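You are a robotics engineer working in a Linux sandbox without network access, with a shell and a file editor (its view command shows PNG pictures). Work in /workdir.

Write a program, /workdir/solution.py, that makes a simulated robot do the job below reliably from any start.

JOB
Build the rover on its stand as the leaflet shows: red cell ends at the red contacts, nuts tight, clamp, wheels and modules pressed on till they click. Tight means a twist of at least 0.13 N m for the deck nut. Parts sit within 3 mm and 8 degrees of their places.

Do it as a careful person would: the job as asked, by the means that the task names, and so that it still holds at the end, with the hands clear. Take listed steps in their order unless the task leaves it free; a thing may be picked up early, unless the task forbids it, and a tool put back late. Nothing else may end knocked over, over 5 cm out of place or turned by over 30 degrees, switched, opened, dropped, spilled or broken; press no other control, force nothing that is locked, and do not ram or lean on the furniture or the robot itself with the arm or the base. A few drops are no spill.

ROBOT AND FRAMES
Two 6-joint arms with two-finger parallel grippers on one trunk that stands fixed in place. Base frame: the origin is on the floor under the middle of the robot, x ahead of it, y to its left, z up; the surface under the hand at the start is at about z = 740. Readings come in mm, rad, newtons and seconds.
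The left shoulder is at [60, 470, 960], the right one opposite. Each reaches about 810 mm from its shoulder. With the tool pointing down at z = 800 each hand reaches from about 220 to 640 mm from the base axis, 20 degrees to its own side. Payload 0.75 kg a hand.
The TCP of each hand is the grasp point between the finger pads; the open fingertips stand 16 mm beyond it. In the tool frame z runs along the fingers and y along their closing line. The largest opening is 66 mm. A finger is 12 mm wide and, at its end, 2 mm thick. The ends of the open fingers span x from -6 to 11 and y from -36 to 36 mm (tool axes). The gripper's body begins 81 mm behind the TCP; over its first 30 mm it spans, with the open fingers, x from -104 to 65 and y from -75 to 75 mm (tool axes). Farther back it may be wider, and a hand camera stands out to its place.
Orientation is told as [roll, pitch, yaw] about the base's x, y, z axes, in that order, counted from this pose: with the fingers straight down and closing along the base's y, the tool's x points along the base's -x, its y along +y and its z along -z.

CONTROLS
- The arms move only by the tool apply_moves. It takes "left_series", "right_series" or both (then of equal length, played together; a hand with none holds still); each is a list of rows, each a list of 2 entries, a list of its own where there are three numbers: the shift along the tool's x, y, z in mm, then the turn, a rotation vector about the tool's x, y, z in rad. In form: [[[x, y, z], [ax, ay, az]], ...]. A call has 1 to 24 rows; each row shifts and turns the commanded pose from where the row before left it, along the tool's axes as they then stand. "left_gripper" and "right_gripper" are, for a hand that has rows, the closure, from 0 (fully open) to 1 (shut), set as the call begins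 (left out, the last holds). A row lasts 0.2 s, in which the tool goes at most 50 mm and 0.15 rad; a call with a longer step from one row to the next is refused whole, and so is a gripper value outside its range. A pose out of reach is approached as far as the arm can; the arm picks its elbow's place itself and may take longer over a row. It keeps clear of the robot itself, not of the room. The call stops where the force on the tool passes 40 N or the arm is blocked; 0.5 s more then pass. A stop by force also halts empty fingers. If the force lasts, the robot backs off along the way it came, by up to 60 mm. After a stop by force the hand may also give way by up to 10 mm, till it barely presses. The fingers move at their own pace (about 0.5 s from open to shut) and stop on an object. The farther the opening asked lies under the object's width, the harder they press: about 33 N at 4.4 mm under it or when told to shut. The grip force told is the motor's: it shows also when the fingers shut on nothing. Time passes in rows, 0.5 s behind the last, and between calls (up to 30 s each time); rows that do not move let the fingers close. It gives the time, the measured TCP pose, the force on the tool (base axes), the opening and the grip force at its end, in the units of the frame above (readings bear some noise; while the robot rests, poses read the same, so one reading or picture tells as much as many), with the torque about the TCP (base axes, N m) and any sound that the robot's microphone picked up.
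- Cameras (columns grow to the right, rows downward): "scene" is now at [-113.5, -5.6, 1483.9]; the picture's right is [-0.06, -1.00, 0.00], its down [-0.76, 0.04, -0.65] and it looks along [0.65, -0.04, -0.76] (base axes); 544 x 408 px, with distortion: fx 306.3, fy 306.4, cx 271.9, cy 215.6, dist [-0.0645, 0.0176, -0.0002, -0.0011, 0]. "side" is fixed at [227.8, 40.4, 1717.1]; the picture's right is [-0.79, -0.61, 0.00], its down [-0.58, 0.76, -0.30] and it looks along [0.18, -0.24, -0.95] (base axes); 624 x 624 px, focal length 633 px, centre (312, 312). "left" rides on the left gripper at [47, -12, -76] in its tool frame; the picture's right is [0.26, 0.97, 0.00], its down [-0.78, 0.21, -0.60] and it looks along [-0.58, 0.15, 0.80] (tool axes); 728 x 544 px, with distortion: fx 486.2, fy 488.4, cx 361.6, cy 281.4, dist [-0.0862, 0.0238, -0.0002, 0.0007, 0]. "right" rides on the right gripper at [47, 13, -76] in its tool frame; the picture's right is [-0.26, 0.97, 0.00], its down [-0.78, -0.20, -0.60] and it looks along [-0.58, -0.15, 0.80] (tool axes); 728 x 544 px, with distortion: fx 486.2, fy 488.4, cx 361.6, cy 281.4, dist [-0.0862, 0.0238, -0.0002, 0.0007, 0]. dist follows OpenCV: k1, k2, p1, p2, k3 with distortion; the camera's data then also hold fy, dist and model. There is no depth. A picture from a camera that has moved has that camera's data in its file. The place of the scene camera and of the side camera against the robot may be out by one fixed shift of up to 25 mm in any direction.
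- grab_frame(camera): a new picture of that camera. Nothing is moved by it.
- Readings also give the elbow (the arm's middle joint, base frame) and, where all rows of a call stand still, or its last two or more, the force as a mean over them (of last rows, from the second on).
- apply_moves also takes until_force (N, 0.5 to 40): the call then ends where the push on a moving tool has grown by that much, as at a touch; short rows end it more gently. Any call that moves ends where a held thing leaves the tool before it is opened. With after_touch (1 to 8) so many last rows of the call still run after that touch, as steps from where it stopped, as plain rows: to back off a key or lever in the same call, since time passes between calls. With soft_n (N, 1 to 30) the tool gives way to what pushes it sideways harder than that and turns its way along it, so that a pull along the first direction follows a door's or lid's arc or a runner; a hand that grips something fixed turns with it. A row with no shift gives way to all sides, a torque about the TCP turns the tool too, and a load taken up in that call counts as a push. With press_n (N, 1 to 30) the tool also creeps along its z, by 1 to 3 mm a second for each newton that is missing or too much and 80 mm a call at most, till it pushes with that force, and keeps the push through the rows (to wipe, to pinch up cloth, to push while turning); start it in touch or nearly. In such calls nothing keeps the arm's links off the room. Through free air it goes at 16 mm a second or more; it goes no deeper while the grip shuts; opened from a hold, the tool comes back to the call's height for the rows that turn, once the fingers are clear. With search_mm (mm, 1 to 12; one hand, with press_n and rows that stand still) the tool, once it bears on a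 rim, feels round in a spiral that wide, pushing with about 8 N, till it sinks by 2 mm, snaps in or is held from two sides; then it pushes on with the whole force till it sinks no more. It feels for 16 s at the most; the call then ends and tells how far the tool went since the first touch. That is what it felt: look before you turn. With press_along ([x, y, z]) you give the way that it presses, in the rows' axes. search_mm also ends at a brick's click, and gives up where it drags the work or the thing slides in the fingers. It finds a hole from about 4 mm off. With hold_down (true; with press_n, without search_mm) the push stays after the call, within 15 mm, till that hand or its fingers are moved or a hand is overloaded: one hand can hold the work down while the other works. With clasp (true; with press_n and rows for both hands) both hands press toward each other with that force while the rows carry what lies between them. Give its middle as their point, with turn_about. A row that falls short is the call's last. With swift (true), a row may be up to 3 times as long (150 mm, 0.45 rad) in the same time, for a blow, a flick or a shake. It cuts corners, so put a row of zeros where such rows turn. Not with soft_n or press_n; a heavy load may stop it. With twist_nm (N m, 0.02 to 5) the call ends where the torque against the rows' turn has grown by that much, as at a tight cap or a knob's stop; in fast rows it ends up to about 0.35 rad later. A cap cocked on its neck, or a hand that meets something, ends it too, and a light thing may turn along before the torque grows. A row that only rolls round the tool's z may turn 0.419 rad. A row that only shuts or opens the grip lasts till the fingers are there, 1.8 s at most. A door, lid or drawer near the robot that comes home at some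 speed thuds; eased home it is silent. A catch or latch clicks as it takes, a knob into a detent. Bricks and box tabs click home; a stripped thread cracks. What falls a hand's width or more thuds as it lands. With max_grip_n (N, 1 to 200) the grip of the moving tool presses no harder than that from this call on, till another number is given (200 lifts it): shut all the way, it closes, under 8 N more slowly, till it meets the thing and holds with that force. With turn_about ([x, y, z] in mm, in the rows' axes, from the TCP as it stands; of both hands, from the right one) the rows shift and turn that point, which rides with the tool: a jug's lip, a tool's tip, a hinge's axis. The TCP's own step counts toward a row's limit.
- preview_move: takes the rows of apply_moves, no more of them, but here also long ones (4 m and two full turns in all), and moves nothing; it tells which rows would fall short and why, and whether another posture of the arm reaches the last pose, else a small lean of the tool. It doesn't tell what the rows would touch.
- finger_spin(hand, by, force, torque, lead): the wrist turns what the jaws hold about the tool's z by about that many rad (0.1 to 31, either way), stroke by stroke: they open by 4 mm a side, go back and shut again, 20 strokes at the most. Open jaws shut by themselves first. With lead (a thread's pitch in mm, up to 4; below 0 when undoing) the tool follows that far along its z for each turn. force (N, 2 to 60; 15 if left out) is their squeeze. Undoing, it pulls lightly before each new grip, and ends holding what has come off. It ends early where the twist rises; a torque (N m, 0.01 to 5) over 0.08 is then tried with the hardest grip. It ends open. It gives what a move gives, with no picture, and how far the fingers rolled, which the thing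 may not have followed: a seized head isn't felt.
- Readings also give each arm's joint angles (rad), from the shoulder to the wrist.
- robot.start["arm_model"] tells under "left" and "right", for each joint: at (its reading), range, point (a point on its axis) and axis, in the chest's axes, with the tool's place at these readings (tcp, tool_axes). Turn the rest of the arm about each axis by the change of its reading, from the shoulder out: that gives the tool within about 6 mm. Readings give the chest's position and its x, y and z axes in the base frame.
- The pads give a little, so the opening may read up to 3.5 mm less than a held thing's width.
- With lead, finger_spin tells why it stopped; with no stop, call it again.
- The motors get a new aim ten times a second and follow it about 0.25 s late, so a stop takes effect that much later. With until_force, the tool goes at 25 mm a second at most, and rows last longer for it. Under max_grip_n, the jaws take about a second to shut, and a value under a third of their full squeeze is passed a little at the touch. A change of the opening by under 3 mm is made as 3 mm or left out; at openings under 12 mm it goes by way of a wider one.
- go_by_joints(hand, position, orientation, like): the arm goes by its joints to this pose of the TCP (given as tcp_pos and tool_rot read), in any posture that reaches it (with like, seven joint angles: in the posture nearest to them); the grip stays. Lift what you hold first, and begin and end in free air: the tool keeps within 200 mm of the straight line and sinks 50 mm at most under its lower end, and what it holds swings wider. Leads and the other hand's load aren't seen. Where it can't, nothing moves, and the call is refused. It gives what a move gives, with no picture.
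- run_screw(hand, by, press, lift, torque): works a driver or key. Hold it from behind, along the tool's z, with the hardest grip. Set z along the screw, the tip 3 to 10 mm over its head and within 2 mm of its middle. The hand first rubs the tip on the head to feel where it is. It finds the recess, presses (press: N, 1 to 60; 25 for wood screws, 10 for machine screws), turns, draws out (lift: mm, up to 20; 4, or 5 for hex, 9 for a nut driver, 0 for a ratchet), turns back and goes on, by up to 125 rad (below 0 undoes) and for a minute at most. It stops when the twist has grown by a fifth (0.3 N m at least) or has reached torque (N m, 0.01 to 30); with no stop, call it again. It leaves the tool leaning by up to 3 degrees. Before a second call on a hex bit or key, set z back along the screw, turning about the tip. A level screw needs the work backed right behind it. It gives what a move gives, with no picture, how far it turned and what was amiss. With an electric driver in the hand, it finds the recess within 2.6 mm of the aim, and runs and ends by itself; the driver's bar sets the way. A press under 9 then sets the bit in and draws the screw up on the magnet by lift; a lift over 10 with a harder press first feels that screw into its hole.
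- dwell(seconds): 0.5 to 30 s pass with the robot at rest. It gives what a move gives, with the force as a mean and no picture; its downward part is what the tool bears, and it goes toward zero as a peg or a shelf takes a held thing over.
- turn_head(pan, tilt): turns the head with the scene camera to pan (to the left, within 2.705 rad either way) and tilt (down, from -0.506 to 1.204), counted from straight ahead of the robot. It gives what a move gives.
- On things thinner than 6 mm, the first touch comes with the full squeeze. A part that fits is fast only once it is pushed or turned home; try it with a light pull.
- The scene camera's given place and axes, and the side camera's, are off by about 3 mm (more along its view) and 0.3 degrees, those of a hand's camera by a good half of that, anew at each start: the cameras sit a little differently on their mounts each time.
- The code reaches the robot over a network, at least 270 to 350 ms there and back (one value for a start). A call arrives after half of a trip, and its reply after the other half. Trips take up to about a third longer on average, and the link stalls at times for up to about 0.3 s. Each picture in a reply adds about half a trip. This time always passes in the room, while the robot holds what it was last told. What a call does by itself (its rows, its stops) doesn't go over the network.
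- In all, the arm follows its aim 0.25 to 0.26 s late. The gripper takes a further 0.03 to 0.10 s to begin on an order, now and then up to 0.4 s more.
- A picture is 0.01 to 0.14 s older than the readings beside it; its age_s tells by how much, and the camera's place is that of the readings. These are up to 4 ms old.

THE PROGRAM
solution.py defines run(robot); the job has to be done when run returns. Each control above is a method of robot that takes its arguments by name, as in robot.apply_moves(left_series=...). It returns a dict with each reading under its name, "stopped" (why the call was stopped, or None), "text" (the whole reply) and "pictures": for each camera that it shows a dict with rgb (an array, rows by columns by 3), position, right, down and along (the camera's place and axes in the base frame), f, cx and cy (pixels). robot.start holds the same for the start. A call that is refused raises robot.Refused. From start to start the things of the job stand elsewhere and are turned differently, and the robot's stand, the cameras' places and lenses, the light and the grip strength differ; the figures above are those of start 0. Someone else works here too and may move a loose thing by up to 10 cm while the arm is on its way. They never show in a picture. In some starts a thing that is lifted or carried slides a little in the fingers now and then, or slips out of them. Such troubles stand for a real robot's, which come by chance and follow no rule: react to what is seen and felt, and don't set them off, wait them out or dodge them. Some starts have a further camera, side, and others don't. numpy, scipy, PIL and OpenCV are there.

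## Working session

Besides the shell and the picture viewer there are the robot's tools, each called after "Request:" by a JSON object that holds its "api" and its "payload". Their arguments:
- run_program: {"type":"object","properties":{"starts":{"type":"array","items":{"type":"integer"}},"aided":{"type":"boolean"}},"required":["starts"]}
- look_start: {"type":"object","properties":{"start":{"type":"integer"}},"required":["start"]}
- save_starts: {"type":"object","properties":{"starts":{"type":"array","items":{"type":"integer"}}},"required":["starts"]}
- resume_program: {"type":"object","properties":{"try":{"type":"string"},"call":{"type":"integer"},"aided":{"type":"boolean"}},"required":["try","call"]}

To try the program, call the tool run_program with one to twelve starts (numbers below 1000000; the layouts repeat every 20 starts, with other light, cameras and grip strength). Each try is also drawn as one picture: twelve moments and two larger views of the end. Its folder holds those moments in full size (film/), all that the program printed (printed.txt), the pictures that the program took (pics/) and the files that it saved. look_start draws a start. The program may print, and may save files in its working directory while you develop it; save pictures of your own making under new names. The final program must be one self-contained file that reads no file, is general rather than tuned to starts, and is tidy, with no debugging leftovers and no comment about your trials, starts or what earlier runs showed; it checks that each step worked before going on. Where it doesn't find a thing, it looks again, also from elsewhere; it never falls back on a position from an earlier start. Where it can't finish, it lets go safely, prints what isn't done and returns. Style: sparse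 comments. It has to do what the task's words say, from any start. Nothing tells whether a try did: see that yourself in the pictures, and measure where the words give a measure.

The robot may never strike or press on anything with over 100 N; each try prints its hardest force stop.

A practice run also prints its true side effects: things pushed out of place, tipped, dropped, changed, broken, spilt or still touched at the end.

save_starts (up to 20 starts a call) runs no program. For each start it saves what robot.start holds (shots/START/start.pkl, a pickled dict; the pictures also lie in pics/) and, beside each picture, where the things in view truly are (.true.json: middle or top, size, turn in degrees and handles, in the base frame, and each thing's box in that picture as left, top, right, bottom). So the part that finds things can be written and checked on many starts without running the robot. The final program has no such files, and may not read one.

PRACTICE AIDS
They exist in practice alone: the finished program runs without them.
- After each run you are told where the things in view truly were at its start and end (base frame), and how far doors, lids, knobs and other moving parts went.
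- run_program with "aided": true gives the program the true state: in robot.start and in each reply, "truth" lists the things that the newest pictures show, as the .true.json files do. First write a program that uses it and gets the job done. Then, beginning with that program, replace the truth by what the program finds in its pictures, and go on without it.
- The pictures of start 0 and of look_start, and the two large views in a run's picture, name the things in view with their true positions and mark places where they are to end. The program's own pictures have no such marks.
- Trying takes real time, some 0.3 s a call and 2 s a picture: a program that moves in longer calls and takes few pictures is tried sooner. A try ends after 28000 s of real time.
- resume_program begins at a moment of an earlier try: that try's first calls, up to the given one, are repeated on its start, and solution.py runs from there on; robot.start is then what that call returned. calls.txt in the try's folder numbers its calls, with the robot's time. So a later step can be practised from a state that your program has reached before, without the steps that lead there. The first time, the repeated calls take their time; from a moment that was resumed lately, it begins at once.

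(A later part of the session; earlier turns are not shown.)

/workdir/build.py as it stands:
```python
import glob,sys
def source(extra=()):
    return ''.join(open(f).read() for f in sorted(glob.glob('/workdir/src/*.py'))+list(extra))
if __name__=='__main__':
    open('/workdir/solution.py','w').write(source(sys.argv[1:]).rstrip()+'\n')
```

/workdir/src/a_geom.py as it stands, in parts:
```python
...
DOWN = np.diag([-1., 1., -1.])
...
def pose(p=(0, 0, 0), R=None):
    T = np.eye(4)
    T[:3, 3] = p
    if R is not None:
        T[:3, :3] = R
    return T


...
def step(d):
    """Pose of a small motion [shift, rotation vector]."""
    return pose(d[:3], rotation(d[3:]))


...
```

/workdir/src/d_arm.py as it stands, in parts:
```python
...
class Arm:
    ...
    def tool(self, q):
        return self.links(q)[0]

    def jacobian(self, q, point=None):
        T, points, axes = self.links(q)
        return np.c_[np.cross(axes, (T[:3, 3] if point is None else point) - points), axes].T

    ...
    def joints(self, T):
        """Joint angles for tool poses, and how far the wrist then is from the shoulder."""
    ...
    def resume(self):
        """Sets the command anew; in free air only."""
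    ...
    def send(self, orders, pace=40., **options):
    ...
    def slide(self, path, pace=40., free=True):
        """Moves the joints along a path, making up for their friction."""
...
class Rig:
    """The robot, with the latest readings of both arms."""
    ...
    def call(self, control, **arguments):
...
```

Request:
{"api": "run_program", "payload": {"starts": [4,8]}}

```text
start 4: the program ran to its end; ended at 126 s after 102 calls; force stops 0; side effects: none; picture: runs/010_start4/film.png
truly, at the start (base frame, mm): gear motor middle [446.0, 9.0, 759.0], turned 167.0 degrees; rover cell middle [526.0, 10.0, 757.0], turned 7.0 degrees; gear motor middle [446.0, -289.0, 759.0], turned 13.0 degrees; rover cell middle [566.0, 10.0, 757.0], turned -173.0 degrees; deck spacer middle [575.0, -411.0, 765.0], turned -119.0 degrees; deck spacer middle [510.0, -545.0, 757.0], turned -134.0 degrees; deck spacer middle [499.0, -327.0, 765.0], turned -128.0 degrees; deck spacer middle [427.0, -473.0, 765.0], turned -62.0 degrees; rover deck middle [483.0, 135.0, 772.0], turned -90.0 degrees; rover wheel middle [372.0, 2.0, 774.0], turned 71.0 degrees; rover wheel middle [372.0, -282.0, 774.0], turned 111.0 degrees; motor clamp middle [560.0, -305.0, 753.0], turned -90.0 degrees; deck nut middle [412.0, -350.0, 754.0], turned -90.0 degrees; deck nut middle [429.0, -556.0, 746.0], turned 88.0 degrees; deck nut middle [364.0, -350.0, 754.0], turned -90.0 degrees; deck nut middle [335.0, -475.0, 754.0], turned 80.0 degrees
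truly, at the end (base frame, mm): gear motor middle [446.0, 9.0, 759.0], turned 167.0 degrees; rover cell middle [526.0, 10.0, 757.0], turned 7.0 degrees; gear motor middle [446.0, -289.0, 759.0], turned 13.0 degrees; rover cell middle [566.0, 10.0, 757.0], turned -173.0 degrees; deck spacer middle [575.0, -411.0, 765.0], turned -119.0 degrees; deck spacer middle [510.0, -545.0, 757.0], turned -134.0 degrees; deck spacer middle [499.0, -327.0, 765.0], turned -128.0 degrees; deck spacer middle [427.0, -473.0, 765.0], turned -62.0 degrees; rover deck middle [483.0, 135.0, 772.0], turned -90.0 degrees; rover wheel middle [372.0, 2.0, 774.0], turned 71.0 degrees; rover wheel middle [372.0, -282.0, 774.0], turned 111.0 degrees; motor clamp middle [560.0, -305.0, 753.0], turned -90.0 degrees; deck nut middle [412.0, -350.0, 754.0], turned -90.0 degrees; deck nut middle [429.0, -556.0, 746.0], turned 88.0 degrees; deck nut middle [364.0, -350.0, 754.0], turned -90.0 degrees; deck nut middle [335.0, -475.0, 754.0], turned 80.0 degrees

start 8: the program ran to its end; ended at 111 s after 84 calls; force stops 0; side effects: none; picture: runs/010_start8/film.png
truly, at the start (base frame, mm): gear motor middle [446.0, 9.0, 759.0], turned 167.0 degrees; rover cell middle [526.0, 10.0, 757.0], turned 8.0 degrees; gear motor middle [446.0, -289.0, 759.0], turned 13.0 degrees; rover cell middle [566.0, 10.0, 757.0], turned -172.0 degrees; deck spacer middle [558.0, -407.0, 765.0], turned 36.0 degrees; deck spacer middle [473.0, -498.0, 757.0], turned -23.0 degrees; deck spacer middle [470.0, -355.0, 765.0], turned -90.0 degrees; deck spacer middle [435.0, -471.0, 765.0], turned -18.0 degrees; rover deck middle [483.0, 135.0, 772.0], turned -90.0 degrees; rover wheel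 middle [372.0, 2.0, 774.0], turned 72.0 degrees; rover wheel middle [372.0, -282.0, 774.0], turned 109.0 degrees; motor clamp middle [562.0, -290.0, 753.0], turned 76.0 degrees; deck nut middle [423.0, -354.0, 754.0], turned 100.0 degrees; deck nut middle [412.0, -400.0, 754.0], turned -90.0 degrees; deck nut middle [364.0, -350.0, 754.0], turned -90.0 degrees; deck nut middle [336.0, -451.0, 754.0], turned 148.0 degrees
truly, at the end (base frame, mm): gear motor middle [446.0, 9.0, 759.0], turned 167.0 degrees; rover cell middle [526.0, 10.0, 757.0], turned 8.0 degrees; gear motor middle [446.0, -289.0, 759.0], turned 13.0 degrees; rover cell middle [566.0, 10.0, 757.0], turned -172.0 degrees; deck spacer middle [558.0, -407.0, 765.0], turned 36.0 degrees; deck spacer middle [473.0, -498.0, 757.0], turned -23.0 degrees; deck spacer middle [470.0, -355.0, 765.0], turned -90.0 degrees; deck spacer middle [435.0, -471.0, 765.0], turned -18.0 degrees; rover deck middle [483.0, 135.0, 772.0], turned -90.0 degrees; rover wheel middle [372.0, 2.0, 774.0], turned 72.0 degrees; rover wheel middle [372.0, -282.0, 774.0], turned 109.0 degrees; motor clamp middle [562.0, -290.0, 753.0], turned 76.0 degrees; deck nut middle [423.0, -354.0, 754.0], turned 100.0 degrees; deck nut middle [412.0, -400.0, 754.0], turned -90.0 degrees; deck nut middle [364.0, -350.0, 754.0], turned -90.0 degrees; deck nut middle [336.0, -451.0, 754.0], turned 148.0 degrees
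```

```bash
cd /workdir && cat runs/010_start4/out.txt runs/010_start8/out.txt
```

```text
gj mean [-2.52  8.35  1.3  -2.89  3.71 -4.22] sd [1.03 1.62 1.27 2.16 2.06 2.35] diff sd [0.87 0.98 1.09 2.19 1.83 2.43] 39.9
   task [0.32 0.47 0.8  2.27 2.08 2.6 ] [0.32 0.41 0.51 2.02 1.89 2.64]
[[ 0.2   0.91  0.28 -2.21 -1.25 -2.65  0.26 -0.21 -0.56 -1.63 -1.38  3.46]
 [ 1.64 -0.12 -1.26 -4.37  0.89  4.64  0.14  0.09  0.37 -3.27 -2.55 -1.6 ]
 [ 0.2  -1.2   0.28  4.84 -0.24  1.26 -0.52  0.88  0.58  4.4   1.74 -2.56]
 [-1.24 -1.82  0.28  3.07  0.04 -1.03  0.08  0.01  0.87  3.29  0.39 -1.15]
 [-1.47 -1.58 -0.63  1.14  1.88 -2.48  0.25 -0.45  0.99  1.19  0.25  0.76]
 [ 0.92 -1.87 -0.38 -1.09  1.01 -2.49 -0.12  0.24  1.04 -0.04 -1.72  3.8 ]
 [ 0.96 -1.18  0.73 -3.47  0.2   5.04 -0.05 -0.25  0.35 -2.73 -1.86 -3.  ]
 [ 0.83 -0.97 -0.34  4.31  0.07  0.32 -0.57  1.11  0.63  4.06  1.34 -0.81]
 [-0.56 -2.09 -0.03  1.31 -0.97 -2.7   0.32  0.18  1.07  2.86 -1.96  1.68]
 [ 2.18 -3.06 -1.1  -0.48  0.42 -1.76 -0.21  1.07  1.84  1.82 -3.41  4.1 ]
 [ 0.64 -1.48  1.45  0.86 -1.62  0.11 -0.27  0.4   0.34  1.59 -0.9   0.17]
 [ 1.27 -1.69  0.61 -1.19 -0.58 -0.97 -0.19  0.36  0.66  0.04 -2.06  2.57]
 [ 0.14  2.47 -0.69  0.21  2.3   3.49 -0.43 -0.16 -1.04 -2.24  3.65 -3.28]
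 [-0.02  2.91 -2.44 -0.16  4.12  1.47 -0.26 -0.21 -0.77 -2.73  3.8  -1.21]]
1row mean [-2.5   7.12  2.86 -3.19  2.81 -3.29] sd [1.46 1.96 1.67 2.29 2.46 3.1 ] diff sd [0.79 1.52 1.17 1.98 1.91 2.54] 73.9
   task [0.46 0.52 0.82 2.25 2.46 2.46] [0.37 0.31 0.71 1.86 2.1  2.51]
[[-2.52 -0.36 -0.4   3.53  2.62 -3.97  0.05 -0.67  0.33  1.86  3.29  0.52]
 [-2.73  1.36 -0.74  1.91  3.04 -4.61  0.2  -1.08 -0.45 -0.4   3.84  1.46]
 [-1.87  1.13 -2.88  0.09  5.03 -6.18  0.33 -0.87  0.26 -1.52  2.5   4.56]
 [-2.03  0.4  -0.42  2.47 -2.75 -0.63  0.87 -0.07 -0.06  3.49 -0.98 -2.32]
 [-0.17 -0.61 -1.36  1.19  0.14 -1.68  0.27  0.35  0.71  2.03 -0.94  1.15]
 [ 0.07 -2.06 -0.48 -1.1  -1.38 -2.48  0.57  0.18  1.16  1.44 -3.95  2.8 ]
 [-0.87  0.55 -0.99  0.54 -0.26  1.23  0.45 -0.1   0.01  0.78 -0.22 -2.28]
 [ 0.9   0.09 -2.47 -1.67  2.15  1.24  0.14  0.27  0.64 -1.18 -1.02  0.3 ]
 [ 2.31  2.72 -2.93 -3.33  3.75  2.01 -0.42  0.37 -0.57 -4.63  1.23  1.54]
 [ 1.84  1.49  0.43 -1.28 -2.72  4.26 -0.15  0.71 -0.89 -0.72 -1.18 -2.17]
 [ 0.49  0.64 -0.84 -2.33 -2.88  3.07  0.74  0.26 -0.1  -0.2  -3.68 -2.03]
 [ 2.49 -0.78  4.47 -4.32 -4.94  3.1  -0.48  0.17 -0.93 -2.85 -3.27  0.44]
 [ 1.45 -2.46  3.47  2.08 -1.53 -1.06 -1.07  0.61  0.26  1.93  0.64  1.78]
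 [ 1.69 -3.7   2.13 -0.13  1.32 -2.28 -0.99  0.32  1.25  0.13 -0.37  4.08]]
1row+3 mean [-2.2   9.06 -0.78 -2.67  5.2  -3.46] sd [1.03 1.47 1.95 2.52 2.09 2.68] diff sd [0.62 1.08 1.02 2.45 1.64 2.18] 125.6
   task [0.52 0.37 0.86 2.36 2.12 2.6 ] [0.34 0.33 0.53 1.99 1.98 2.47]
[[ 0.08 -0.81  0.5  -2.35  1.65 -0.33 -0.12 -0.57  0.24 -2.56 -0.19  1.22]
 [ 1.04 -1.51  1.85 -3.93 -0.67 -1.3  -0.13 -0.37  0.19 -2.86 -2.47  3.51]
 [-0.57 -0.8   0.94  4.34  0.23  0.35 -0.5   0.31  0.18  3.18  2.68 -2.23]
 [-1.09 -0.38 -0.42  2.3   1.32 -1.22 -0.01 -0.14  0.34  1.57  1.62 -0.5 ]
 [ 0.35  1.24 -0.28  0.55  3.17 -2.   -0.7  -0.13 -0.53 -1.8   3.62  2.35]
 [ 0.37 -0.08  4.09  1.77 -1.92  2.15 -0.95 -0.03 -1.11  0.09  2.77 -2.43]
 [ 0.7  -0.22  2.41 -0.19 -2.8   0.93 -0.28  0.17 -0.58  0.13 -0.58 -0.34]
 [ 1.71 -1.71  1.54 -2.38 -0.24 -0.53 -0.48  0.16  0.39 -1.61 -1.66  2.96]
 [ 2.06 -1.    0.34 -4.12 -0.04  7.65 -0.19  0.18  0.36 -3.07 -2.46 -4.32]
 [ 1.16 -0.83  2.49  2.68 -3.49  4.65 -0.59  0.9  -0.27  2.93  0.14 -4.5 ]
 [ 0.05 -1.94  2.6   0.71 -2.15  1.66 -0.23  0.02  0.24  1.32 -0.78 -1.95]
 [ 0.64 -1.63  1.58 -1.36 -2.29  0.56  0.06  0.11  0.35  0.22 -2.65  0.37]
 [ 1.1   4.22  0.06 -0.31  0.79 -1.55 -0.7   0.12 -2.14 -3.08  3.94  2.78]
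 [ 0.24  3.52  1.61  1.04 -3.23  1.59 -0.25  0.2  -2.22 -0.38  2.18 -1.85]]
3rows mean [ 0.27 10.45 -1.37 -4.84  5.51 -1.2 ] sd [1.52 2.   3.4  2.62 3.6  3.18] diff sd [0.87 1.37 1.66 2.27 2.07 2.3 ] 56.0
   task [0.61 0.77 0.93 2.5  2.36 2.37] [0.32 0.42 0.68 1.93 1.98 2.08]
[[-0.26 -2.05  0.6  -1.52 -2.39 -2.82  0.62 -0.09  0.84  1.06 -4.13  2.88]
 [-1.    2.72 -0.65 -1.7   0.8   0.6   0.33 -0.77 -1.2  -2.97  1.46 -1.03]
 [-1.99  1.42 -2.21 -3.77  3.65 -1.73  0.82 -1.5  -0.12 -4.46  0.25  1.1 ]
 [-1.02  1.85 -3.36 -5.53  6.39 -2.27  0.52 -1.52 -0.03 -6.93  0.95  3.3 ]
 [-1.77  4.41 -5.16  0.82  6.68 -3.92  0.29 -0.66 -0.73 -2.51  5.19  2.26]
 [-3.17  3.   -1.23  0.37 -0.85 -0.19  1.15 -1.06 -1.15 -0.25  0.94 -3.15]
 [-1.86  1.5   0.71 -1.43 -1.31 -1.01  0.66 -1.02 -0.97 -1.62 -0.1  -0.49]
 [-0.39  0.42 -0.2  -3.42  0.01 -1.16  0.5  -0.68 -0.19 -2.77 -1.73  1.81]
 [-1.51 -1.27 -0.61  3.57  0.23 -3.8   0.26  0.08  0.85  3.86  0.4   1.2 ]
 [-1.86 -0.75 -1.86  1.91  2.2  -4.49  0.47 -0.35  0.93  1.91  0.51  2.17]
 [-0.18 -0.71 -3.19 -0.02  3.47  2.01  0.29  0.1   1.27  0.22 -0.24 -1.98]
 [-0.93  0.47 -3.68  5.27  2.74 -1.75  0.11  0.74  0.87  4.49  2.42 -0.64]
 [ 1.01  0.03 -5.07  3.12  5.37 -1.69 -0.31  1.15  1.47  2.39  1.93  2.05]
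 [-0.13 -2.01 -1.73  0.71  1.86  2.31  0.19  0.23  1.51  1.58 -1.04 -2.55]]
force mean [-1.65  7.91  2.17 -4.48  4.57 -2.83] sd [1.23 1.86 3.1  2.51 3.6  2.76] diff sd [0.76 1.1  1.62 2.24 2.25 2.23] 93.8
   task [0.65 0.5  0.76 2.96 3.02 2.56] [0.44 0.33 0.56 1.99 2.25 2.55]
[[-2.2  -1.77 -0.8   1.71  0.39 -6.05  0.71 -0.46  1.13  2.78 -1.14  3.35]
 [-1.63  0.87 -0.27  1.54 -1.17 -1.5   0.53 -0.28 -0.34  1.56  0.29 -0.67]
 [-1.27  0.84 -1.78 -0.3   1.41 -1.13  0.55 -0.46  0.08 -0.45  0.18  0.04]
 [ 0.47  2.03 -3.36 -2.54  4.51 -1.15  0.06 -0.24 -0.09 -3.69  1.23  2.65]
 [-0.16  0.68 -4.44 -2.69  0.97  4.91  1.19  0.11  0.9  -0.65 -3.52 -4.18]
 [-0.7  -0.85  2.05  3.61 -3.29  3.3  -0.06  0.35 -0.12  3.86  0.36 -5.3 ]
 [-1.34 -1.79  0.47  1.38 -0.68  0.56  0.36 -0.25  0.78  2.19 -0.88 -2.37]
 [-0.08 -2.18 -0.92 -0.68 -0.7  -2.25  0.57  0.18  1.35  1.7  -3.6   2.33]
 [ 0.14 -0.69 -1.27  1.09  0.52  1.93  0.1   0.41  0.72  1.62 -0.5  -2.1 ]
 [-0.11  0.13 -2.19 -0.91  3.37 -0.1   0.08 -0.2   0.55 -1.4   0.6   0.47]
 [ 2.92  2.06 -3.96 -2.55  4.53  0.93 -0.53  0.85  0.07 -3.45  0.86  3.03]
 [ 1.9   1.2  -3.17  3.83  3.3  -0.49 -0.83  1.49  0.34  2.3   3.18  1.41]
 [ 0.86  1.13 -1.85  1.58  0.4  -2.03 -0.11  0.81 -0.02  1.49  0.5   2.43]
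 [-0.48  0.04 -2.78  0.18  1.54 -5.17  0.53  0.12  0.78  1.02 -1.12  4.72]]
big4 mean [-2.41  6.21  2.8  -3.73  2.4  -5.39] sd [1.4  2.01 3.36 1.98 3.91 2.23] diff sd [0.65 2.02 3.37 1.93 3.78 2.37] 111.1
   task [0.54 0.51 0.51 2.31 1.96 1.95] [0.45 0.27 0.39 2.61 1.51 2.52]
[[-1.78  1.19 -0.61  3.25  0.78 -2.9   0.15 -0.25 -0.37  1.82  2.67 -0.01]
 [-0.45  3.84 -4.62 -0.82  5.38 -0.14  0.18 -0.28 -0.65 -3.14  3.34  0.51]
 [-0.89 -0.52 -0.53 -0.67  1.36 -0.29  0.3  -0.48  0.4  -0.63 -0.12 -0.22]
 [-0.47 -2.86  4.56  1.57 -3.41 -0.86 -0.36 -0.23  0.19  2.12 -0.65 -0.52]
 [-1.47 -1.18 -1.    1.25  0.17 -0.35  0.65 -0.15  0.9   2.15 -0.95 -1.57]
 [-0.45  2.37 -5.83 -4.07  6.47 -1.98  0.76 -0.6   0.37 -4.5   0.15  3.64]
 [ 1.45 -1.58  1.95 -1.43 -2.04  5.56 -0.33  0.32  0.23 -0.46 -1.74 -3.75]
 [ 1.43 -1.43  3.96 -0.02 -6.66  0.84 -0.22  0.67 -0.39  2.15 -3.39 -0.04]
 [ 2.61  0.18  2.12  0.95 -2.05  0.11 -1.12  1.   -0.66  0.49  0.69  1.95]]
```

```bash
cd /workdir && cat > exp/s4.py <<'EOF'

import os, pickle
def run(robot):
    start = int(os.getcwd().split('start')[-1]); np.set_printoptions(precision=2,suppress=True,linewidth=200)
    rig = Rig(robot); L, A = rig.arms; out = open('out.txt', 'w')
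    for a in rig.arms: a.resume()
    L.slide([L.joints(pose([250, 400, 1000], DOWN))[0]])
    T = pose([520, -470, 900], DOWN); q0, far = A.joints(T)
    def gj(T): return rig.call('go_by_joints', hand='right', position=T[:3, 3].tolist(), orientation=Rotation.from_matrix(T[:3, :3] @ DOWN).as_euler('xyz').tolist())
    def mv(rows, **k): return rig.call('apply_moves', right_series=rows, **k)
    for name, d in (('yaw', [0, 0, 0, 0, 0, .0015]), ('y', [0, .25, 0, 0, 0, 0]), ('pitch', [0, 0, 0, 0, .0015, 0])):
        d = np.array(d); gj(T @ step(-30 * d)); gj(T); print(name, file=out)
        for k in range(1, 26):
            r = mv([[d[:3].tolist(), d[3:].tolist()]]) if start == 4 else gj(T @ step(k * d))
            print(k, r['right_tcp_pos'], r['right_tool_rot'], np.round(np.array(r['right_joint angles'])[[0, 1, 3, 4, 5, 6]] * 1e3 - np.round(q0 * A.signs * 1e3)).astype(int), r['right_moment'], r['right_force'], file=out)
    out.close()
EOF
python3 build.py exp/s4.py
```

```text
(no output)
```

Request:
{"api": "run_program", "payload": {"starts": [4,8]}}

```text
start 4: the program ran to its end; ended at 88 s after 84 calls; force stops 0; side effects: none; picture: runs/011_start4/film.png
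truly, at the start (base frame, mm): gear motor middle [446.0, 9.0, 759.0], turned 167.0 degrees; rover cell middle [526.0, 10.0, 757.0], turned 7.0 degrees; gear motor middle [446.0, -289.0, 759.0], turned 13.0 degrees; rover cell middle [566.0, 10.0, 757.0], turned -173.0 degrees; deck spacer middle [575.0, -411.0, 765.0], turned -119.0 degrees; deck spacer middle [510.0, -545.0, 757.0], turned -134.0 degrees; deck spacer middle [499.0, -327.0, 765.0], turned -128.0 degrees; deck spacer middle [427.0, -473.0, 765.0], turned -62.0 degrees; rover deck middle [483.0, 135.0, 772.0], turned -90.0 degrees; rover wheel middle [372.0, 2.0, 774.0], turned 71.0 degrees; rover wheel middle [372.0, -282.0, 774.0], turned 111.0 degrees; motor clamp middle [560.0, -305.0, 753.0], turned -90.0 degrees; deck nut middle [412.0, -350.0, 754.0], turned -90.0 degrees; deck nut middle [429.0, -556.0, 746.0], turned 88.0 degrees; deck nut middle [364.0, -350.0, 754.0], turned -90.0 degrees; deck nut middle [335.0, -475.0, 754.0], turned 80.0 degrees
truly, at the end (base frame, mm): gear motor middle [446.0, 9.0, 759.0], turned 167.0 degrees; rover cell middle [526.0, 10.0, 757.0], turned 7.0 degrees; gear motor middle [446.0, -289.0, 759.0], turned 13.0 degrees; rover cell middle [566.0, 10.0, 757.0], turned -173.0 degrees; deck spacer middle [575.0, -411.0, 765.0], turned -119.0 degrees; deck spacer middle [510.0, -545.0, 757.0], turned -134.0 degrees; deck spacer middle [499.0, -327.0, 765.0], turned -128.0 degrees; deck spacer middle [427.0, -473.0, 765.0], turned -62.0 degrees; rover deck middle [483.0, 135.0, 772.0], turned -90.0 degrees; rover wheel middle [372.0, 2.0, 774.0], turned 71.0 degrees; rover wheel middle [372.0, -282.0, 774.0], turned 111.0 degrees; motor clamp middle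 [560.0, -305.0, 753.0], turned -90.0 degrees; deck nut middle [412.0, -350.0, 754.0], turned -90.0 degrees; deck nut middle [429.0, -556.0, 746.0], turned 88.0 degrees; deck nut middle [364.0, -350.0, 754.0], turned -90.0 degrees; deck nut middle [335.0, -475.0, 754.0], turned 80.0 degrees

start 8: the program ran to its end; ended at 98 s after 84 calls; force stops 0; side effects: none; picture: runs/011_start8/film.png
truly, at the start (base frame, mm): gear motor middle [446.0, 9.0, 759.0], turned 167.0 degrees; rover cell middle [526.0, 10.0, 757.0], turned 8.0 degrees; gear motor middle [446.0, -289.0, 759.0], turned 13.0 degrees; rover cell middle [566.0, 10.0, 757.0], turned -172.0 degrees; deck spacer middle [558.0, -407.0, 765.0], turned 36.0 degrees; deck spacer middle [473.0, -498.0, 757.0], turned -23.0 degrees; deck spacer middle [470.0, -355.0, 765.0], turned -90.0 degrees; deck spacer middle [435.0, -471.0, 765.0], turned -18.0 degrees; rover deck middle [483.0, 135.0, 772.0], turned -90.0 degrees; rover wheel middle [372.0, 2.0, 774.0], turned 72.0 degrees; rover wheel middle [372.0, -282.0, 774.0], turned 109.0 degrees; motor clamp middle [562.0, -290.0, 753.0], turned 76.0 degrees; deck nut middle [423.0, -354.0, 754.0], turned 100.0 degrees; deck nut middle [412.0, -400.0, 754.0], turned -90.0 degrees; deck nut middle [364.0, -350.0, 754.0], turned -90.0 degrees; deck nut middle [336.0, -451.0, 754.0], turned 148.0 degrees
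truly, at the end (base frame, mm): gear motor middle [446.0, 9.0, 759.0], turned 167.0 degrees; rover cell middle [526.0, 10.0, 757.0], turned 8.0 degrees; gear motor middle [446.0, -289.0, 759.0], turned 13.0 degrees; rover cell middle [566.0, 10.0, 757.0], turned -172.0 degrees; deck spacer middle [558.0, -407.0, 765.0], turned 36.0 degrees; deck spacer middle [473.0, -498.0, 757.0], turned -23.0 degrees; deck spacer middle [470.0, -355.0, 765.0], turned -90.0 degrees; deck spacer middle [435.0, -471.0, 765.0], turned -18.0 degrees; rover deck middle [483.0, 135.0, 772.0], turned -90.0 degrees; rover wheel middle [372.0, 2.0, 774.0], turned 72.0 degrees; rover wheel middle [372.0, -282.0, 774.0], turned 109.0 degrees; motor clamp middle [562.0, -290.0, 753.0], turned 76.0 degrees; deck nut middle [423.0, -354.0, 754.0], turned 100.0 degrees; deck nut middle [412.0, -400.0, 754.0], turned -90.0 degrees; deck nut middle [364.0, -350.0, 754.0], turned -90.0 degrees; deck nut middle [336.0, -451.0, 754.0], turned 148.0 degrees
```

```bash
cd /workdir && cat runs/011_start4/out.txt; cut -c1-90 runs/011_start8/out.txt
```

```text
yaw
1 [518.0, -469.9, 895.6] [0.0, 0.016, 0.004] [ 0 10  0  0  6 -3] [0.03, -0.08, -0.01] [-0.9, 0.6, -0.6]
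2 [518.0, -469.9, 895.5] [0.0, 0.016, 0.004] [ 0 10  0  0  6 -3] [0.02, -0.07, 0.02] [-1.4, 0.0, 0.9]
3 [518.3, -470.3, 895.2] [-0.004, 0.014, -0.004] [ 0 10  0 -3  4  3] [0.03, 0.1, 0.0] [1.7, -0.7, 0.7]
4 [518.0, -470.3, 894.9] [-0.004, 0.014, -0.004] [ 0 10  2 -3  4  3] [0.01, 0.1, 0.03] [1.0, -0.1, 0.8]
5 [517.9, -470.3, 894.8] [-0.004, 0.014, -0.004] [ 0 10  2 -3  2  3] [0.06, 0.1, 0.03] [1.5, -0.5, 0.7]
6 [517.8, -470.3, 894.6] [-0.004, 0.014, -0.004] [ 0 10  2 -3  2  5] [0.04, 0.07, -0.02] [-1.3, 0.5, 0.3]
7 [518.2, -469.9, 894.0] [-0.002, 0.012, -0.007] [ 0 11  4 -2 -1  7] [-0.02, 0.08, 0.02] [2.3, -0.4, 0.7]
8 [518.1, -469.9, 893.9] [-0.002, 0.012, -0.007] [ 0 11  4  0 -3  7] [-0.04, 0.06, 0.01] [1.8, 0.4, 0.3]
9 [518.0, -469.9, 893.7] [0.0, 0.012, -0.007] [ 0 11  5  0 -3  7] [-0.03, 0.11, -0.02] [0.8, 0.0, 0.4]
10 [517.9, -470.0, 893.6] [0.0, 0.012, -0.007] [ 0 11  5  0 -3  7] [-0.06, 0.07, 0.03] [1.2, 0.6, 1.2]
11 [517.8, -470.0, 893.5] [0.0, 0.014, -0.007] [ 0 11  5  0 -3  7] [0.02, 0.01, 0.05] [1.1, -0.4, 0.7]
12 [516.8, -470.0, 893.5] [-0.002, 0.017, -0.014] [ 0 11  5 -2  2 14] [0.01, -0.08, -0.01] [-2.4, -0.2, 0.9]
13 [516.7, -470.0, 893.5] [-0.002, 0.019, -0.014] [ 0 11  5 -2  2 14] [0.05, -0.11, -0.04] [-2.6, 0.1, 0.4]
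14 [516.7, -469.5, 893.5] [0.002, 0.019, -0.017] [ 0 11  5  2  2 17] [-0.01, 0.05, 0.05] [-0.3, -0.6, -0.1]
15 [516.8, -469.6, 893.5] [0.002, 0.019, -0.017] [ 0 11  5  2  2 17] [-0.05, 0.05, 0.03] [0.7, -0.6, 0.7]
16 [516.7, -469.6, 893.4] [0.002, 0.019, -0.019] [ 0 11  5  2  2 17] [-0.06, 0.05, 0.0] [0.4, 0.1, 0.7]
17 [516.7, -470.0, 893.3] [-0.002, 0.019, -0.025] [ 0 11  5  0  2 24] [0.02, 0.01, 0.01] [-0.8, 0.2, 0.0]
18 [516.7, -470.0, 893.3] [-0.002, 0.019, -0.025] [ 0 11  5  0  2 24] [0.03, -0.05, -0.01] [-0.9, -0.4, 0.1]
19 [516.7, -470.0, 893.3] [-0.002, 0.019, -0.025] [ 0 11  5 -2  2 24] [0.06, -0.02, 0.0] [-0.1, 0.3, -0.8]
20 [516.7, -470.1, 893.2] [-0.002, 0.019, -0.025] [ 0 11  5 -2  2 24] [-0.02, -0.02, -0.01] [0.5, 0.5, -0.6]
21 [516.7, -470.1, 893.2] [-0.002, 0.019, -0.025] [ 0 11  5 -2  2 24] [0.02, -0.05, 0.04] [0.1, 0.1, -0.3]
22 [516.7, -469.6, 893.1] [0.002, 0.019, -0.028] [ 0 11  5  2  2 26] [-0.06, 0.11, 0.04] [-0.5, 0.2, 0.6]
23 [516.6, -469.6, 893.1] [0.002, 0.019, -0.028] [ 0 11  5  2  2 26] [0.0, 0.05, 0.02] [0.2, 0.3, -0.5]
24 [516.6, -470.0, 893.0] [-0.002, 0.019, -0.033] [ 0 11  5  0  2 33] [0.09, -0.08, -0.01] [-2.8, 0.1, 0.0]
25 [516.7, -470.1, 893.1] [-0.001, 0.019, -0.035] [ 0 11  5  0  2 35] [0.02, -0.07, -0.03] [-1.4, -0.4, -0.8]
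y
1 [516.9, -471.4, 893.2] [0.002, 0.019, 0.004] [-3 13  5  2  2 -9] [-0.04, 0.02, 0.0] [-1.1, 0.4, 0.2]
2 [516.9, -471.4, 893.2] [0.002, 0.019, 0.004] [-3 13  5  2  2 -9] [-0.03, 0.01, 0.03] [0.3, 0.1, 0.8]
3 [516.9, -471.3, 893.2] [0.002, 0.019, 0.004] [-3 13  5  2  2 -9] [-0.04, 0.02, 0.0] [-0.1, 0.1, -0.3]
4 [516.9, -471.3, 893.1] [0.002, 0.019, 0.004] [-3 13  5  2  2 -9] [-0.08, -0.02, -0.01] [0.1, 0.1, 1.4]
5 [516.9, -471.3, 893.1] [0.002, 0.019, 0.004] [-3 13  5  2  2 -9] [0.0, 0.01, 0.03] [-1.1, -0.4, -0.1]
6 [516.9, -471.0, 893.1] [0.002, 0.019, 0.002] [-3 13  5  2  2 -7] [-0.04, 0.02, 0.02] [-1.1, -0.2, 1.3]
7 [516.9, -470.9, 893.1] [0.002, 0.019, 0.002] [-3 13  5  2  2 -7] [-0.04, 0.02, 0.07] [-0.8, -0.5, 0.8]
8 [516.8, -470.9, 893.0] [0.002, 0.019, 0.002] [-2 13  5  2  2 -7] [0.0, 0.01, 0.03] [-1.1, 0.0, 0.2]
9 [516.8, -470.8, 893.0] [0.002, 0.019, 0.002] [-2 13  4  2  2 -7] [-0.01, 0.02, -0.02] [-1.2, -0.4, 0.4]
10 [516.8, -470.7, 893.0] [0.002, 0.019, 0.002] [-2 13  4  2  2 -7] [-0.01, 0.0, 0.01] [-0.6, -0.8, 0.9]
11 [516.8, -470.5, 893.0] [0.002, 0.019, 0.002] [-2 13  4  2  2 -5] [-0.04, 0.0, 0.0] [-1.0, -0.4, 0.4]
12 [516.9, -470.4, 893.0] [0.002, 0.019, 0.002] [-2 13  4  2  2 -5] [0.0, -0.02, 0.01] [-0.7, -0.8, -0.1]
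13 [516.9, -468.7, 892.7] [0.002, 0.019, 0.002] [ 2 13  4  2  2 -3] [-0.02, 0.0, -0.03] [-1.9, 0.2, 0.0]
14 [517.0, -468.7, 892.7] [0.002, 0.019, 0.002] [ 2 13  4  3  2 -3] [-0.03, 0.02, -0.01] [-1.2, -0.4, -0.3]
15 [517.0, -468.6, 892.6] [0.002, 0.019, 0.002] [ 2 13  4  3  2 -3] [-0.03, 0.0, 0.03] [-0.7, -0.9, 0.0]
16 [517.0, -468.6, 892.6] [0.002, 0.019, 0.004] [ 2 13  4  3  2 -3] [-0.01, -0.03, -0.01] [0.1, -0.1, 0.5]
17 [517.0, -468.4, 892.6] [0.002, 0.019, 0.002] [ 2 13  4  3  2 -2] [0.02, 0.0, 0.0] [-0.7, 0.4, 0.9]
18 [517.1, -468.3, 892.6] [0.003, 0.019, 0.002] [ 2 15  4  3  2 -2] [-0.03, -0.02, 0.02] [-0.7, -0.1, -0.1]
19 [517.1, -468.3, 892.6] [0.003, 0.019, 0.002] [ 2 15  4  3  2 -2] [-0.02, -0.02, 0.03] [-1.2, -0.7, 0.0]
20 [517.1, -468.2, 892.6] [0.003, 0.019, 0.002] [ 2 15  4  3  2 -2] [-0.01, -0.01, 0.01] [-0.9, -0.2, -0.5]
21 [517.3, -468.0, 892.8] [0.003, 0.019, 0.002] [ 3 15  4  3  2  0] [-0.03, 0.0, 0.02] [-0.6, -0.7, 0.0]
22 [517.3, -468.0, 892.8] [0.003, 0.019, 0.002] [ 3 15  4  3  2  0] [0.0, -0.02, 0.04] [-0.6, -0.1, -0.1]
23 [517.3, -467.7, 892.8] [0.003, 0.019, 0.002] [ 3 15  2  3  2  0] [-0.02, -0.01, -0.02] [-1.5, 0.8, 1.0]
24 [517.4, -466.5, 892.5] [0.003, 0.019, 0.002] [ 7 15  2  3  2  3] [-0.02, -0.1, 0.01] [-1.5, 0.4, -0.6]
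25 [517.4, -466.2, 892.6] [0.003, 0.019, 0.002] [ 7 15  2  3  4  3] [0.0, -0.09, 0.0] [-1.3, 0.4, 0.6]
pitch
1 [515.4, -468.8, 893.5] [-0.001, 0.016, 0.004] [ 3  4 18 -2 -7  0] [-0.04, -0.13, -0.01] [-4.3, -1.2, 0.8]
2 [515.5, -468.9, 893.6] [-0.001, 0.014, 0.004] [ 3  4 16 -2 -5 -2] [0.03, -0.1, -0.02] [-5.0, -0.4, 0.6]
3 [515.8, -468.9, 893.9] [-0.001, 0.023, 0.003] [ 3 11  5 -2  7 -2] [0.05, -0.06, -0.01] [-4.2, 0.4, -0.5]
4 [516.0, -469.0, 894.0] [-0.001, 0.023, 0.003] [ 3 11  4 -2  7 -2] [-0.02, -0.01, -0.01] [-2.5, -0.2, 0.6]
5 [516.0, -469.0, 894.0] [-0.001, 0.023, 0.003] [ 3 11  4 -2  7 -2] [0.09, -0.02, -0.02] [-2.0, 0.0, 0.4]
6 [516.1, -469.0, 894.0] [-0.001, 0.023, 0.003] [ 3 11  4 -2  7 -2] [0.05, 0.0, 0.0] [-2.5, -0.1, 0.6]
7 [516.2, -469.1, 894.0] [-0.001, 0.023, 0.003] [ 3 11  4 -2  7 -2] [0.05, -0.02, -0.01] [-2.7, 0.6, -0.4]
8 [515.8, -469.3, 893.2] [-0.002, 0.03, 0.003] [ 2 17 -2 -3 16 -2] [0.06, -0.13, -0.01] [-4.1, -0.3, -0.8]
9 [515.9, -469.4, 893.3] [-0.002, 0.03, 0.003] [ 2 17 -2 -3 16 -2] [-0.01, -0.13, 0.01] [-3.6, -0.2, 0.0]
10 [516.1, -469.4, 893.3] [-0.002, 0.03, 0.003] [ 2 17 -3 -3 16 -2] [0.01, -0.12, 0.0] [-4.1, 0.5, 0.1]
11 [516.2, -469.4, 893.4] [-0.003, 0.03, 0.003] [ 2 17 -3 -3 18 -2] [0.0, -0.09, 0.02] [-3.7, 0.0, -0.3]
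12 [516.3, -469.4, 893.4] [-0.003, 0.03, 0.003] [ 2 17 -5 -3 18 -2] [-0.03, -0.15, -0.03] [-3.2, 0.2, -0.5]
13 [515.7, -469.4, 893.6] [0.002, 0.037, 0.005] [ 0 20 -9  2 26 -5] [-0.02, -0.07, 0.02] [-4.9, 0.1, -0.6]
14 [515.8, -469.5, 892.9] [0.002, 0.038, 0.005] [  0  22 -10   2  26  -5] [-0.02, -0.03, 0.03] [-5.3, 0.9, -0.9]
15 [516.0, -469.5, 893.0] [0.002, 0.038, 0.005] [  0  22 -10   2  26  -5] [-0.02, -0.02, -0.01] [-3.7, -0.6, -1.0]
16 [516.2, -469.6, 893.0] [0.002, 0.045, 0.002] [  0  27 -21   2  39  -2] [0.02, -0.07, 0.0] [-4.8, 0.4, 0.1]
17 [516.7, -469.7, 893.1] [0.002, 0.047, 0.0] [  0  29 -22   2  40  -2] [0.04, -0.08, 0.0] [-5.3, -0.4, -0.7]
18 [516.8, -469.7, 893.2] [0.002, 0.047, 0.0] [  0  29 -22   2  40  -2] [0.03, -0.09, 0.01] [-3.6, 0.1, 0.0]
19 [516.9, -469.8, 893.2] [0.002, 0.047, 0.0] [  0  29 -24   2  40   0] [0.01, 0.04, 0.01] [-0.9, -0.3, 0.5]
20 [516.9, -469.8, 893.1] [0.002, 0.047, 0.0] [  0  29 -24   2  40   0] [0.02, 0.06, -0.01] [-0.5, 0.0, 0.7]
21 [516.9, -469.8, 893.1] [0.002, 0.047, 0.0] [  0  29 -24   2  40   0] [0.02, 0.01, -0.05] [0.2, 0.5, 1.1]
22 [515.4, -469.9, 893.3] [0.0, 0.054, 0.0] [  0  31 -24   0  49   0] [0.02, -0.12, -0.03] [-4.5, -0.4, -1.2]
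23 [515.6, -470.0, 893.4] [0.0, 0.054, 0.0] [  0  31 -26   0  51   0] [-0.01, -0.1, -0.02] [-4.5, 0.1, -0.9]
24 [515.7, -470.0, 893.5] [0.0, 0.054, 0.0] [  0  31 -26   0  51   0] [0.03, -0.12, -0.01] [-3.3, 0.4, -1.1]
25 [515.9, -470.0, 893.5] [0.0, 0.054, 0.0] [  0  31 -28   0  51   0] [0.07, -0.07, -0.01] [-3.4, -0.2, -1.2]
yaw
1 [518.1, -470.9, 895.2] [-0.002, 0.012, 0.0] [-2  8  4 -2  0  0] [0.03, 0.01, -0.02] [-0.
2 [517.9, -470.9, 895.0] [-0.002, 0.012, 0.0] [-2  8  4 -2  0  0] [0.03, 0.01, -0.01] [-1.
3 [517.8, -470.9, 894.9] [-0.002, 0.012, 0.0] [-2 10  4 -2  0  0] [0.02, 0.03, -0.01] [-0.
4 [517.8, -470.9, 894.8] [-0.002, 0.012, 0.0] [-2 10  4 -2  0  0] [0.06, 0.02, -0.03] [-0.
5 [518.0, -470.2, 894.7] [0.0, 0.012, -0.005] [-2 10  4  2  0  3] [-0.03, -0.13, 0.02] [-1
6 [518.0, -470.2, 894.6] [0.002, 0.012, -0.005] [-2 10  4  2  0  3] [-0.06, -0.07, 0.04] [
7 [517.9, -470.2, 894.5] [0.002, 0.014, -0.006] [-2 10  4  2  0  3] [0.01, -0.08, 0.03] [-
8 [517.9, -470.2, 894.4] [0.002, 0.014, -0.006] [-2 10  4  2  0  3] [-0.02, -0.05, 0.03] [
9 [517.9, -470.2, 894.3] [0.002, 0.014, -0.006] [-2 10  4  2  0  3] [-0.03, -0.1, -0.01] [
10 [517.7, -470.8, 894.3] [-0.002, 0.014, -0.014] [-2 10  4 -2  0 14] [0.02, 0.08, 0.0] [1
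11 [517.6, -470.8, 894.1] [-0.002, 0.014, -0.014] [-2 10  5 -2  0 14] [0.02, 0.09, 0.01] [
12 [517.5, -470.8, 894.0] [-0.002, 0.014, -0.014] [-2 10  5 -2  0 14] [0.03, 0.08, -0.02] 
13 [517.4, -470.8, 893.8] [-0.002, 0.016, -0.014] [ 0 11  5 -2  0 14] [0.01, 0.08, 0.0] [1
14 [517.9, -470.8, 893.6] [-0.002, 0.014, -0.019] [ 0 11  5 -2 -3 19] [0.0, 0.16, -0.01] [
15 [517.8, -470.8, 893.4] [-0.002, 0.014, -0.019] [ 0 11  7 -2 -3 19] [-0.05, 0.13, 0.02] 
16 [517.7, -470.8, 893.3] [-0.002, 0.014, -0.019] [ 0 11  7 -2 -3 19] [-0.05, 0.11, 0.0] [
17 [517.6, -470.7, 893.1] [-0.002, 0.014, -0.019] [ 0 11  7 -2 -3 19] [-0.04, 0.1, 0.02] [
18 [517.5, -470.6, 892.9] [-0.002, 0.014, -0.019] [ 0 11  7 -2 -3 19] [-0.04, 0.07, 0.04] 
19 [517.4, -470.6, 892.7] [-0.002, 0.014, -0.019] [ 0 11  9 -2 -3 19] [0.0, 0.09, 0.01] [0
20 [517.4, -470.4, 892.7] [-0.002, 0.014, -0.023] [ 0 11  9 -2 -3 23] [-0.07, 0.06, 0.01] 
21 [517.4, -470.5, 892.6] [-0.002, 0.016, -0.023] [ 0 11  9 -2 -5 23] [-0.05, 0.03, 0.03] 
22 [517.4, -470.5, 892.5] [-0.002, 0.016, -0.023] [ 0 11  9  0 -5 23] [-0.03, 0.07, 0.03] 
23 [517.3, -470.5, 892.5] [-0.002, 0.016, -0.023] [ 0 11  9  0 -5 23] [-0.05, 0.03, 0.03] 
24 [517.3, -470.4, 892.4] [0.0, 0.016, -0.027] [ 0 11  9  0 -5 24] [-0.05, 0.06, 0.01] [0.
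25 [517.0, -470.3, 892.6] [0.0, 0.016, -0.027] [ 0 11  9  0 -5 24] [-0.05, 0.08, 0.03] [-0
y
1 [517.1, -471.5, 892.4] [0.0, 0.016, 0.004] [-3 11  9  0 -5 -7] [-0.01, -0.04, 0.0] [-0.4
2 [517.1, -471.2, 892.3] [0.0, 0.016, 0.002] [-3 11  9  0 -5 -5] [-0.01, 0.01, 0.02] [0.3,
3 [517.0, -471.1, 892.3] [0.0, 0.016, 0.002] [-3 11  9  0 -5 -5] [-0.03, -0.01, 0.04] [0.4
4 [517.0, -471.1, 892.2] [0.0, 0.016, 0.002] [-3 11  9  0 -5 -5] [-0.03, 0.04, 0.05] [0.1,
5 [516.9, -471.0, 892.2] [0.0, 0.016, 0.002] [-3 11  9  0 -5 -5] [-0.02, 0.05, 0.03] [0.2,
6 [517.0, -470.7, 892.2] [0.002, 0.016, 0.002] [-2 11  9  2 -5 -3] [0.0, 0.02, 0.0] [1.1, 
7 [517.0, -470.6, 892.1] [0.002, 0.016, 0.002] [-2 11  9  2 -5 -3] [-0.02, 0.02, -0.01] [-
8 [517.0, -470.5, 892.2] [0.002, 0.016, 0.0] [-2 11  9  2 -5 -3] [-0.04, -0.03, 0.01] [0.0
9 [517.1, -470.1, 892.2] [0.002, 0.016, 0.002] [ 0 11  9  2 -5 -3] [-0.02, -0.04, 0.05] [-
10 [517.2, -470.1, 892.2] [0.002, 0.016, 0.002] [ 0 11  9  2 -5 -3] [-0.01, -0.01, 0.01] [
11 [517.1, -469.5, 892.1] [0.002, 0.016, 0.002] [ 2 11  9  2 -5 -2] [-0.04, -0.01, 0.02] [
12 [517.2, -469.3, 892.1] [0.002, 0.016, 0.002] [ 2 11  9  2 -5 -2] [0.0, 0.0, 0.05] [-1.8
13 [516.9, -468.5, 892.1] [0.002, 0.016, 0.002] [ 2 11  9  2 -5  0] [-0.03, 0.01, 0.03] [1
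14 [516.8, -468.4, 892.0] [0.002, 0.016, 0.002] [ 3 11  9  2 -5  0] [0.01, 0.03, 0.04] [0.
15 [516.9, -468.1, 892.0] [0.002, 0.016, 0.002] [ 3 11  9  2 -5  0] [-0.03, -0.03, 0.04] [
16 [516.9, -468.1, 892.0] [0.002, 0.016, 0.002] [ 3 11  9  2 -5  0] [0.0, -0.01, 0.01] [-1
17 [516.9, -467.5, 892.1] [0.002, 0.016, 0.002] [ 5 11  9  2 -5  2] [-0.02, 0.01, -0.01] [
18 [516.8, -467.5, 892.1] [0.002, 0.016, 0.002] [ 5 11  9  2 -5  2] [0.01, 0.07, 0.03] [0.
19 [516.8, -467.1, 892.0] [0.002, 0.016, 0.002] [ 5 11  9  2 -5  3] [-0.02, 0.0, 0.04] [-0
20 [516.9, -467.1, 892.0] [0.002, 0.016, 0.002] [ 5 11  9  2 -5  3] [0.02, 0.0, 0.08] [-1.
21 [517.0, -466.2, 891.9] [0.002, 0.016, 0.002] [ 7 13  9  2 -5  5] [0.02, 0.03, 0.01] [1.
22 [516.9, -466.1, 891.9] [0.002, 0.016, 0.002] [ 7 13  9  2 -5  5] [0.0, 0.06, 0.02] [0.6
23 [516.9, -466.1, 891.8] [0.002, 0.017, 0.002] [ 9 13  9  2 -5  5] [0.05, 0.04, 0.02] [1.
24 [516.9, -465.7, 891.8] [0.002, 0.017, 0.002] [ 9 13  9  2 -5  5] [-0.04, 0.0, 0.05] [-0
25 [516.9, -465.5, 892.0] [0.002, 0.016, 0.002] [ 9 13  9  2 -5  5] [-0.01, -0.02, 0.0] [-
pitch
1 [516.1, -469.6, 893.5] [0.0, 0.017, 0.002] [ 0  8  9  2  0 -2] [-0.03, -0.11, 0.0] [-4.7
2 [516.3, -469.6, 893.6] [0.002, 0.017, 0.002] [ 0 10  9  2  0 -2] [-0.01, -0.11, 0.02] [-
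3 [516.4, -469.7, 893.6] [0.002, 0.017, 0.002] [ 0 10  7  2  0 -2] [-0.02, -0.1, -0.01] [-
4 [516.7, -469.6, 893.9] [0.002, 0.017, 0.002] [ 0 10  7  2  2 -2] [-0.06, -0.12, -0.01] [
5 [516.2, -470.0, 892.9] [0.0, 0.026, 0.002] [ 0 15  0  0 11 -2] [0.02, -0.12, 0.01] [-4.4
6 [516.3, -470.0, 893.0] [0.0, 0.026, 0.002] [ 0 15  0  0 11 -2] [0.03, -0.1, 0.0] [-4.0, 
7 [516.4, -470.0, 893.1] [0.0, 0.026, 0.002] [ 0 15  0  0 12 -2] [0.04, -0.12, -0.02] [-3.
8 [516.5, -470.0, 893.1] [0.0, 0.026, 0.002] [ 0 17 -2  0 12 -2] [0.01, -0.1, -0.02] [-3.7
9 [516.6, -470.0, 893.2] [0.0, 0.026, 0.002] [ 0 17 -2  0 12 -2] [0.02, -0.11, 0.0] [-3.1,
10 [516.7, -470.0, 893.2] [0.0, 0.026, 0.002] [ 0 17 -2  0 12 -2] [0.04, -0.1, -0.01] [-1.
11 [515.7, -470.1, 893.7] [-0.002, 0.035, 0.003] [ 0 18 -5 -2 23 -2] [0.03, -0.12, 0.0] [-
12 [515.9, -470.1, 893.8] [-0.002, 0.033, 0.003] [ 0 18 -7 -2 23 -2] [0.05, -0.12, -0.03] 
13 [516.0, -470.1, 893.8] [-0.002, 0.033, 0.003] [ 0 18 -7 -2 23 -2] [0.03, -0.12, -0.01] 
14 [516.2, -470.1, 893.9] [-0.002, 0.033, 0.003] [ 0 18 -9 -2 23 -2] [0.02, -0.1, -0.03] [
15 [516.5, -470.0, 893.8] [-0.002, 0.033, 0.003] [ 0 18 -9 -2 23 -2] [0.02, -0.11, -0.03] 
16 [516.0, -469.6, 893.7] [0.0, 0.037, 0.004] [ 0 20 -9  0 26 -3] [-0.05, -0.08, 0.03] [-5
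17 [516.0, -469.5, 893.3] [0.001, 0.038, 0.001] [  0  22 -10   2  28  -3] [-0.04, -0.15, 0
18 [515.8, -469.7, 893.7] [0.0, 0.047, 0.003] [  0  25 -19   0  40  -3] [0.03, -0.11, -0.0
19 [516.0, -469.7, 893.8] [0.0, 0.047, 0.003] [  0  25 -19   0  40  -3] [0.03, -0.12, 0.0]
20 [515.8, -469.9, 894.0] [0.0, 0.047, 0.003] [  0  25 -19   0  40  -3] [-0.01, -0.14, -0.
21 [515.9, -470.0, 894.0] [0.0, 0.045, 0.003] [  0  25 -21   0  40  -3] [0.04, -0.04, -0.0
22 [516.1, -470.0, 894.0] [0.0, 0.045, 0.003] [  0  27 -21   0  40  -3] [0.03, -0.06, 0.03
23 [516.2, -470.0, 894.0] [0.0, 0.045, 0.003] [  0  27 -21   0  40  -3] [0.03, -0.07, 0.02
24 [516.2, -470.0, 894.0] [0.0, 0.045, 0.003] [  0  27 -22   0  40  -3] [-0.01, -0.05, -0.
25 [516.1, -470.2, 893.6] [-0.002, 0.054, 0.004] [  0  32 -29  -2  51  -3] [0.03, -0.11, 0
```

```bash
cd /workdir && cat > exp/s5.py <<'EOF'

import os, pickle
def run(robot):
    start = int(os.getcwd().split('start')[-1]); np.set_printoptions(precision=1,suppress=True,linewidth=200)
    rig = Rig(robot); L, A = rig.arms; out = open('out.txt', 'w')
    for a in rig.arms: a.resume()
    L.slide([L.joints(pose([250, 400, 1000], DOWN))[0]])
    T0 = pose([520, -470, 900], DOWN)
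    def gj(T):
        A.command = A.joints(T)[0]
        return rig.call('go_by_joints', hand='right', position=T[:3, 3].tolist(), orientation=Rotation.from_matrix(T[:3, :3] @ DOWN).as_euler('xyz').tolist())
    dq = np.array([14, 36, 36, 24, -30, 24]) * 1e-3; gj(T0); res = {}
    for name, d, n in (('yaw', [0, 0, 0, 0, 0, .0015], 20), ('y', [0, .25, 0, 0, 0, 0], 12)):
        d = np.array(d); rows = []
        for rep in range(2):
            r = []
            for k in range(n):
                T = T0 @ step(k * d); q = A.joints(T)[0]
                if start == 4: A.send([q - dq, q - dq] + list(q - dq * np.linspace(1, 0, 6)[1:, None]))
                else: gj(A.tool(q - dq)); gj(T)
                J = A.jacobian(q); J[3:] *= 1e3
                r.append(J @ (A.q - q))
            rows.append(r)
        rows = np.array(rows); res[name] = rows; rows = rows - rows.mean((0, 1)); print(name, file=out); print(np.c_[rows[0], np.full(n, np.nan), rows[1]], file=out)
    pickle.dump(res, open('r.pkl', 'wb'))
    out.close()
EOF
python3 build.py exp/s5.py
```

```text
(no output)
```

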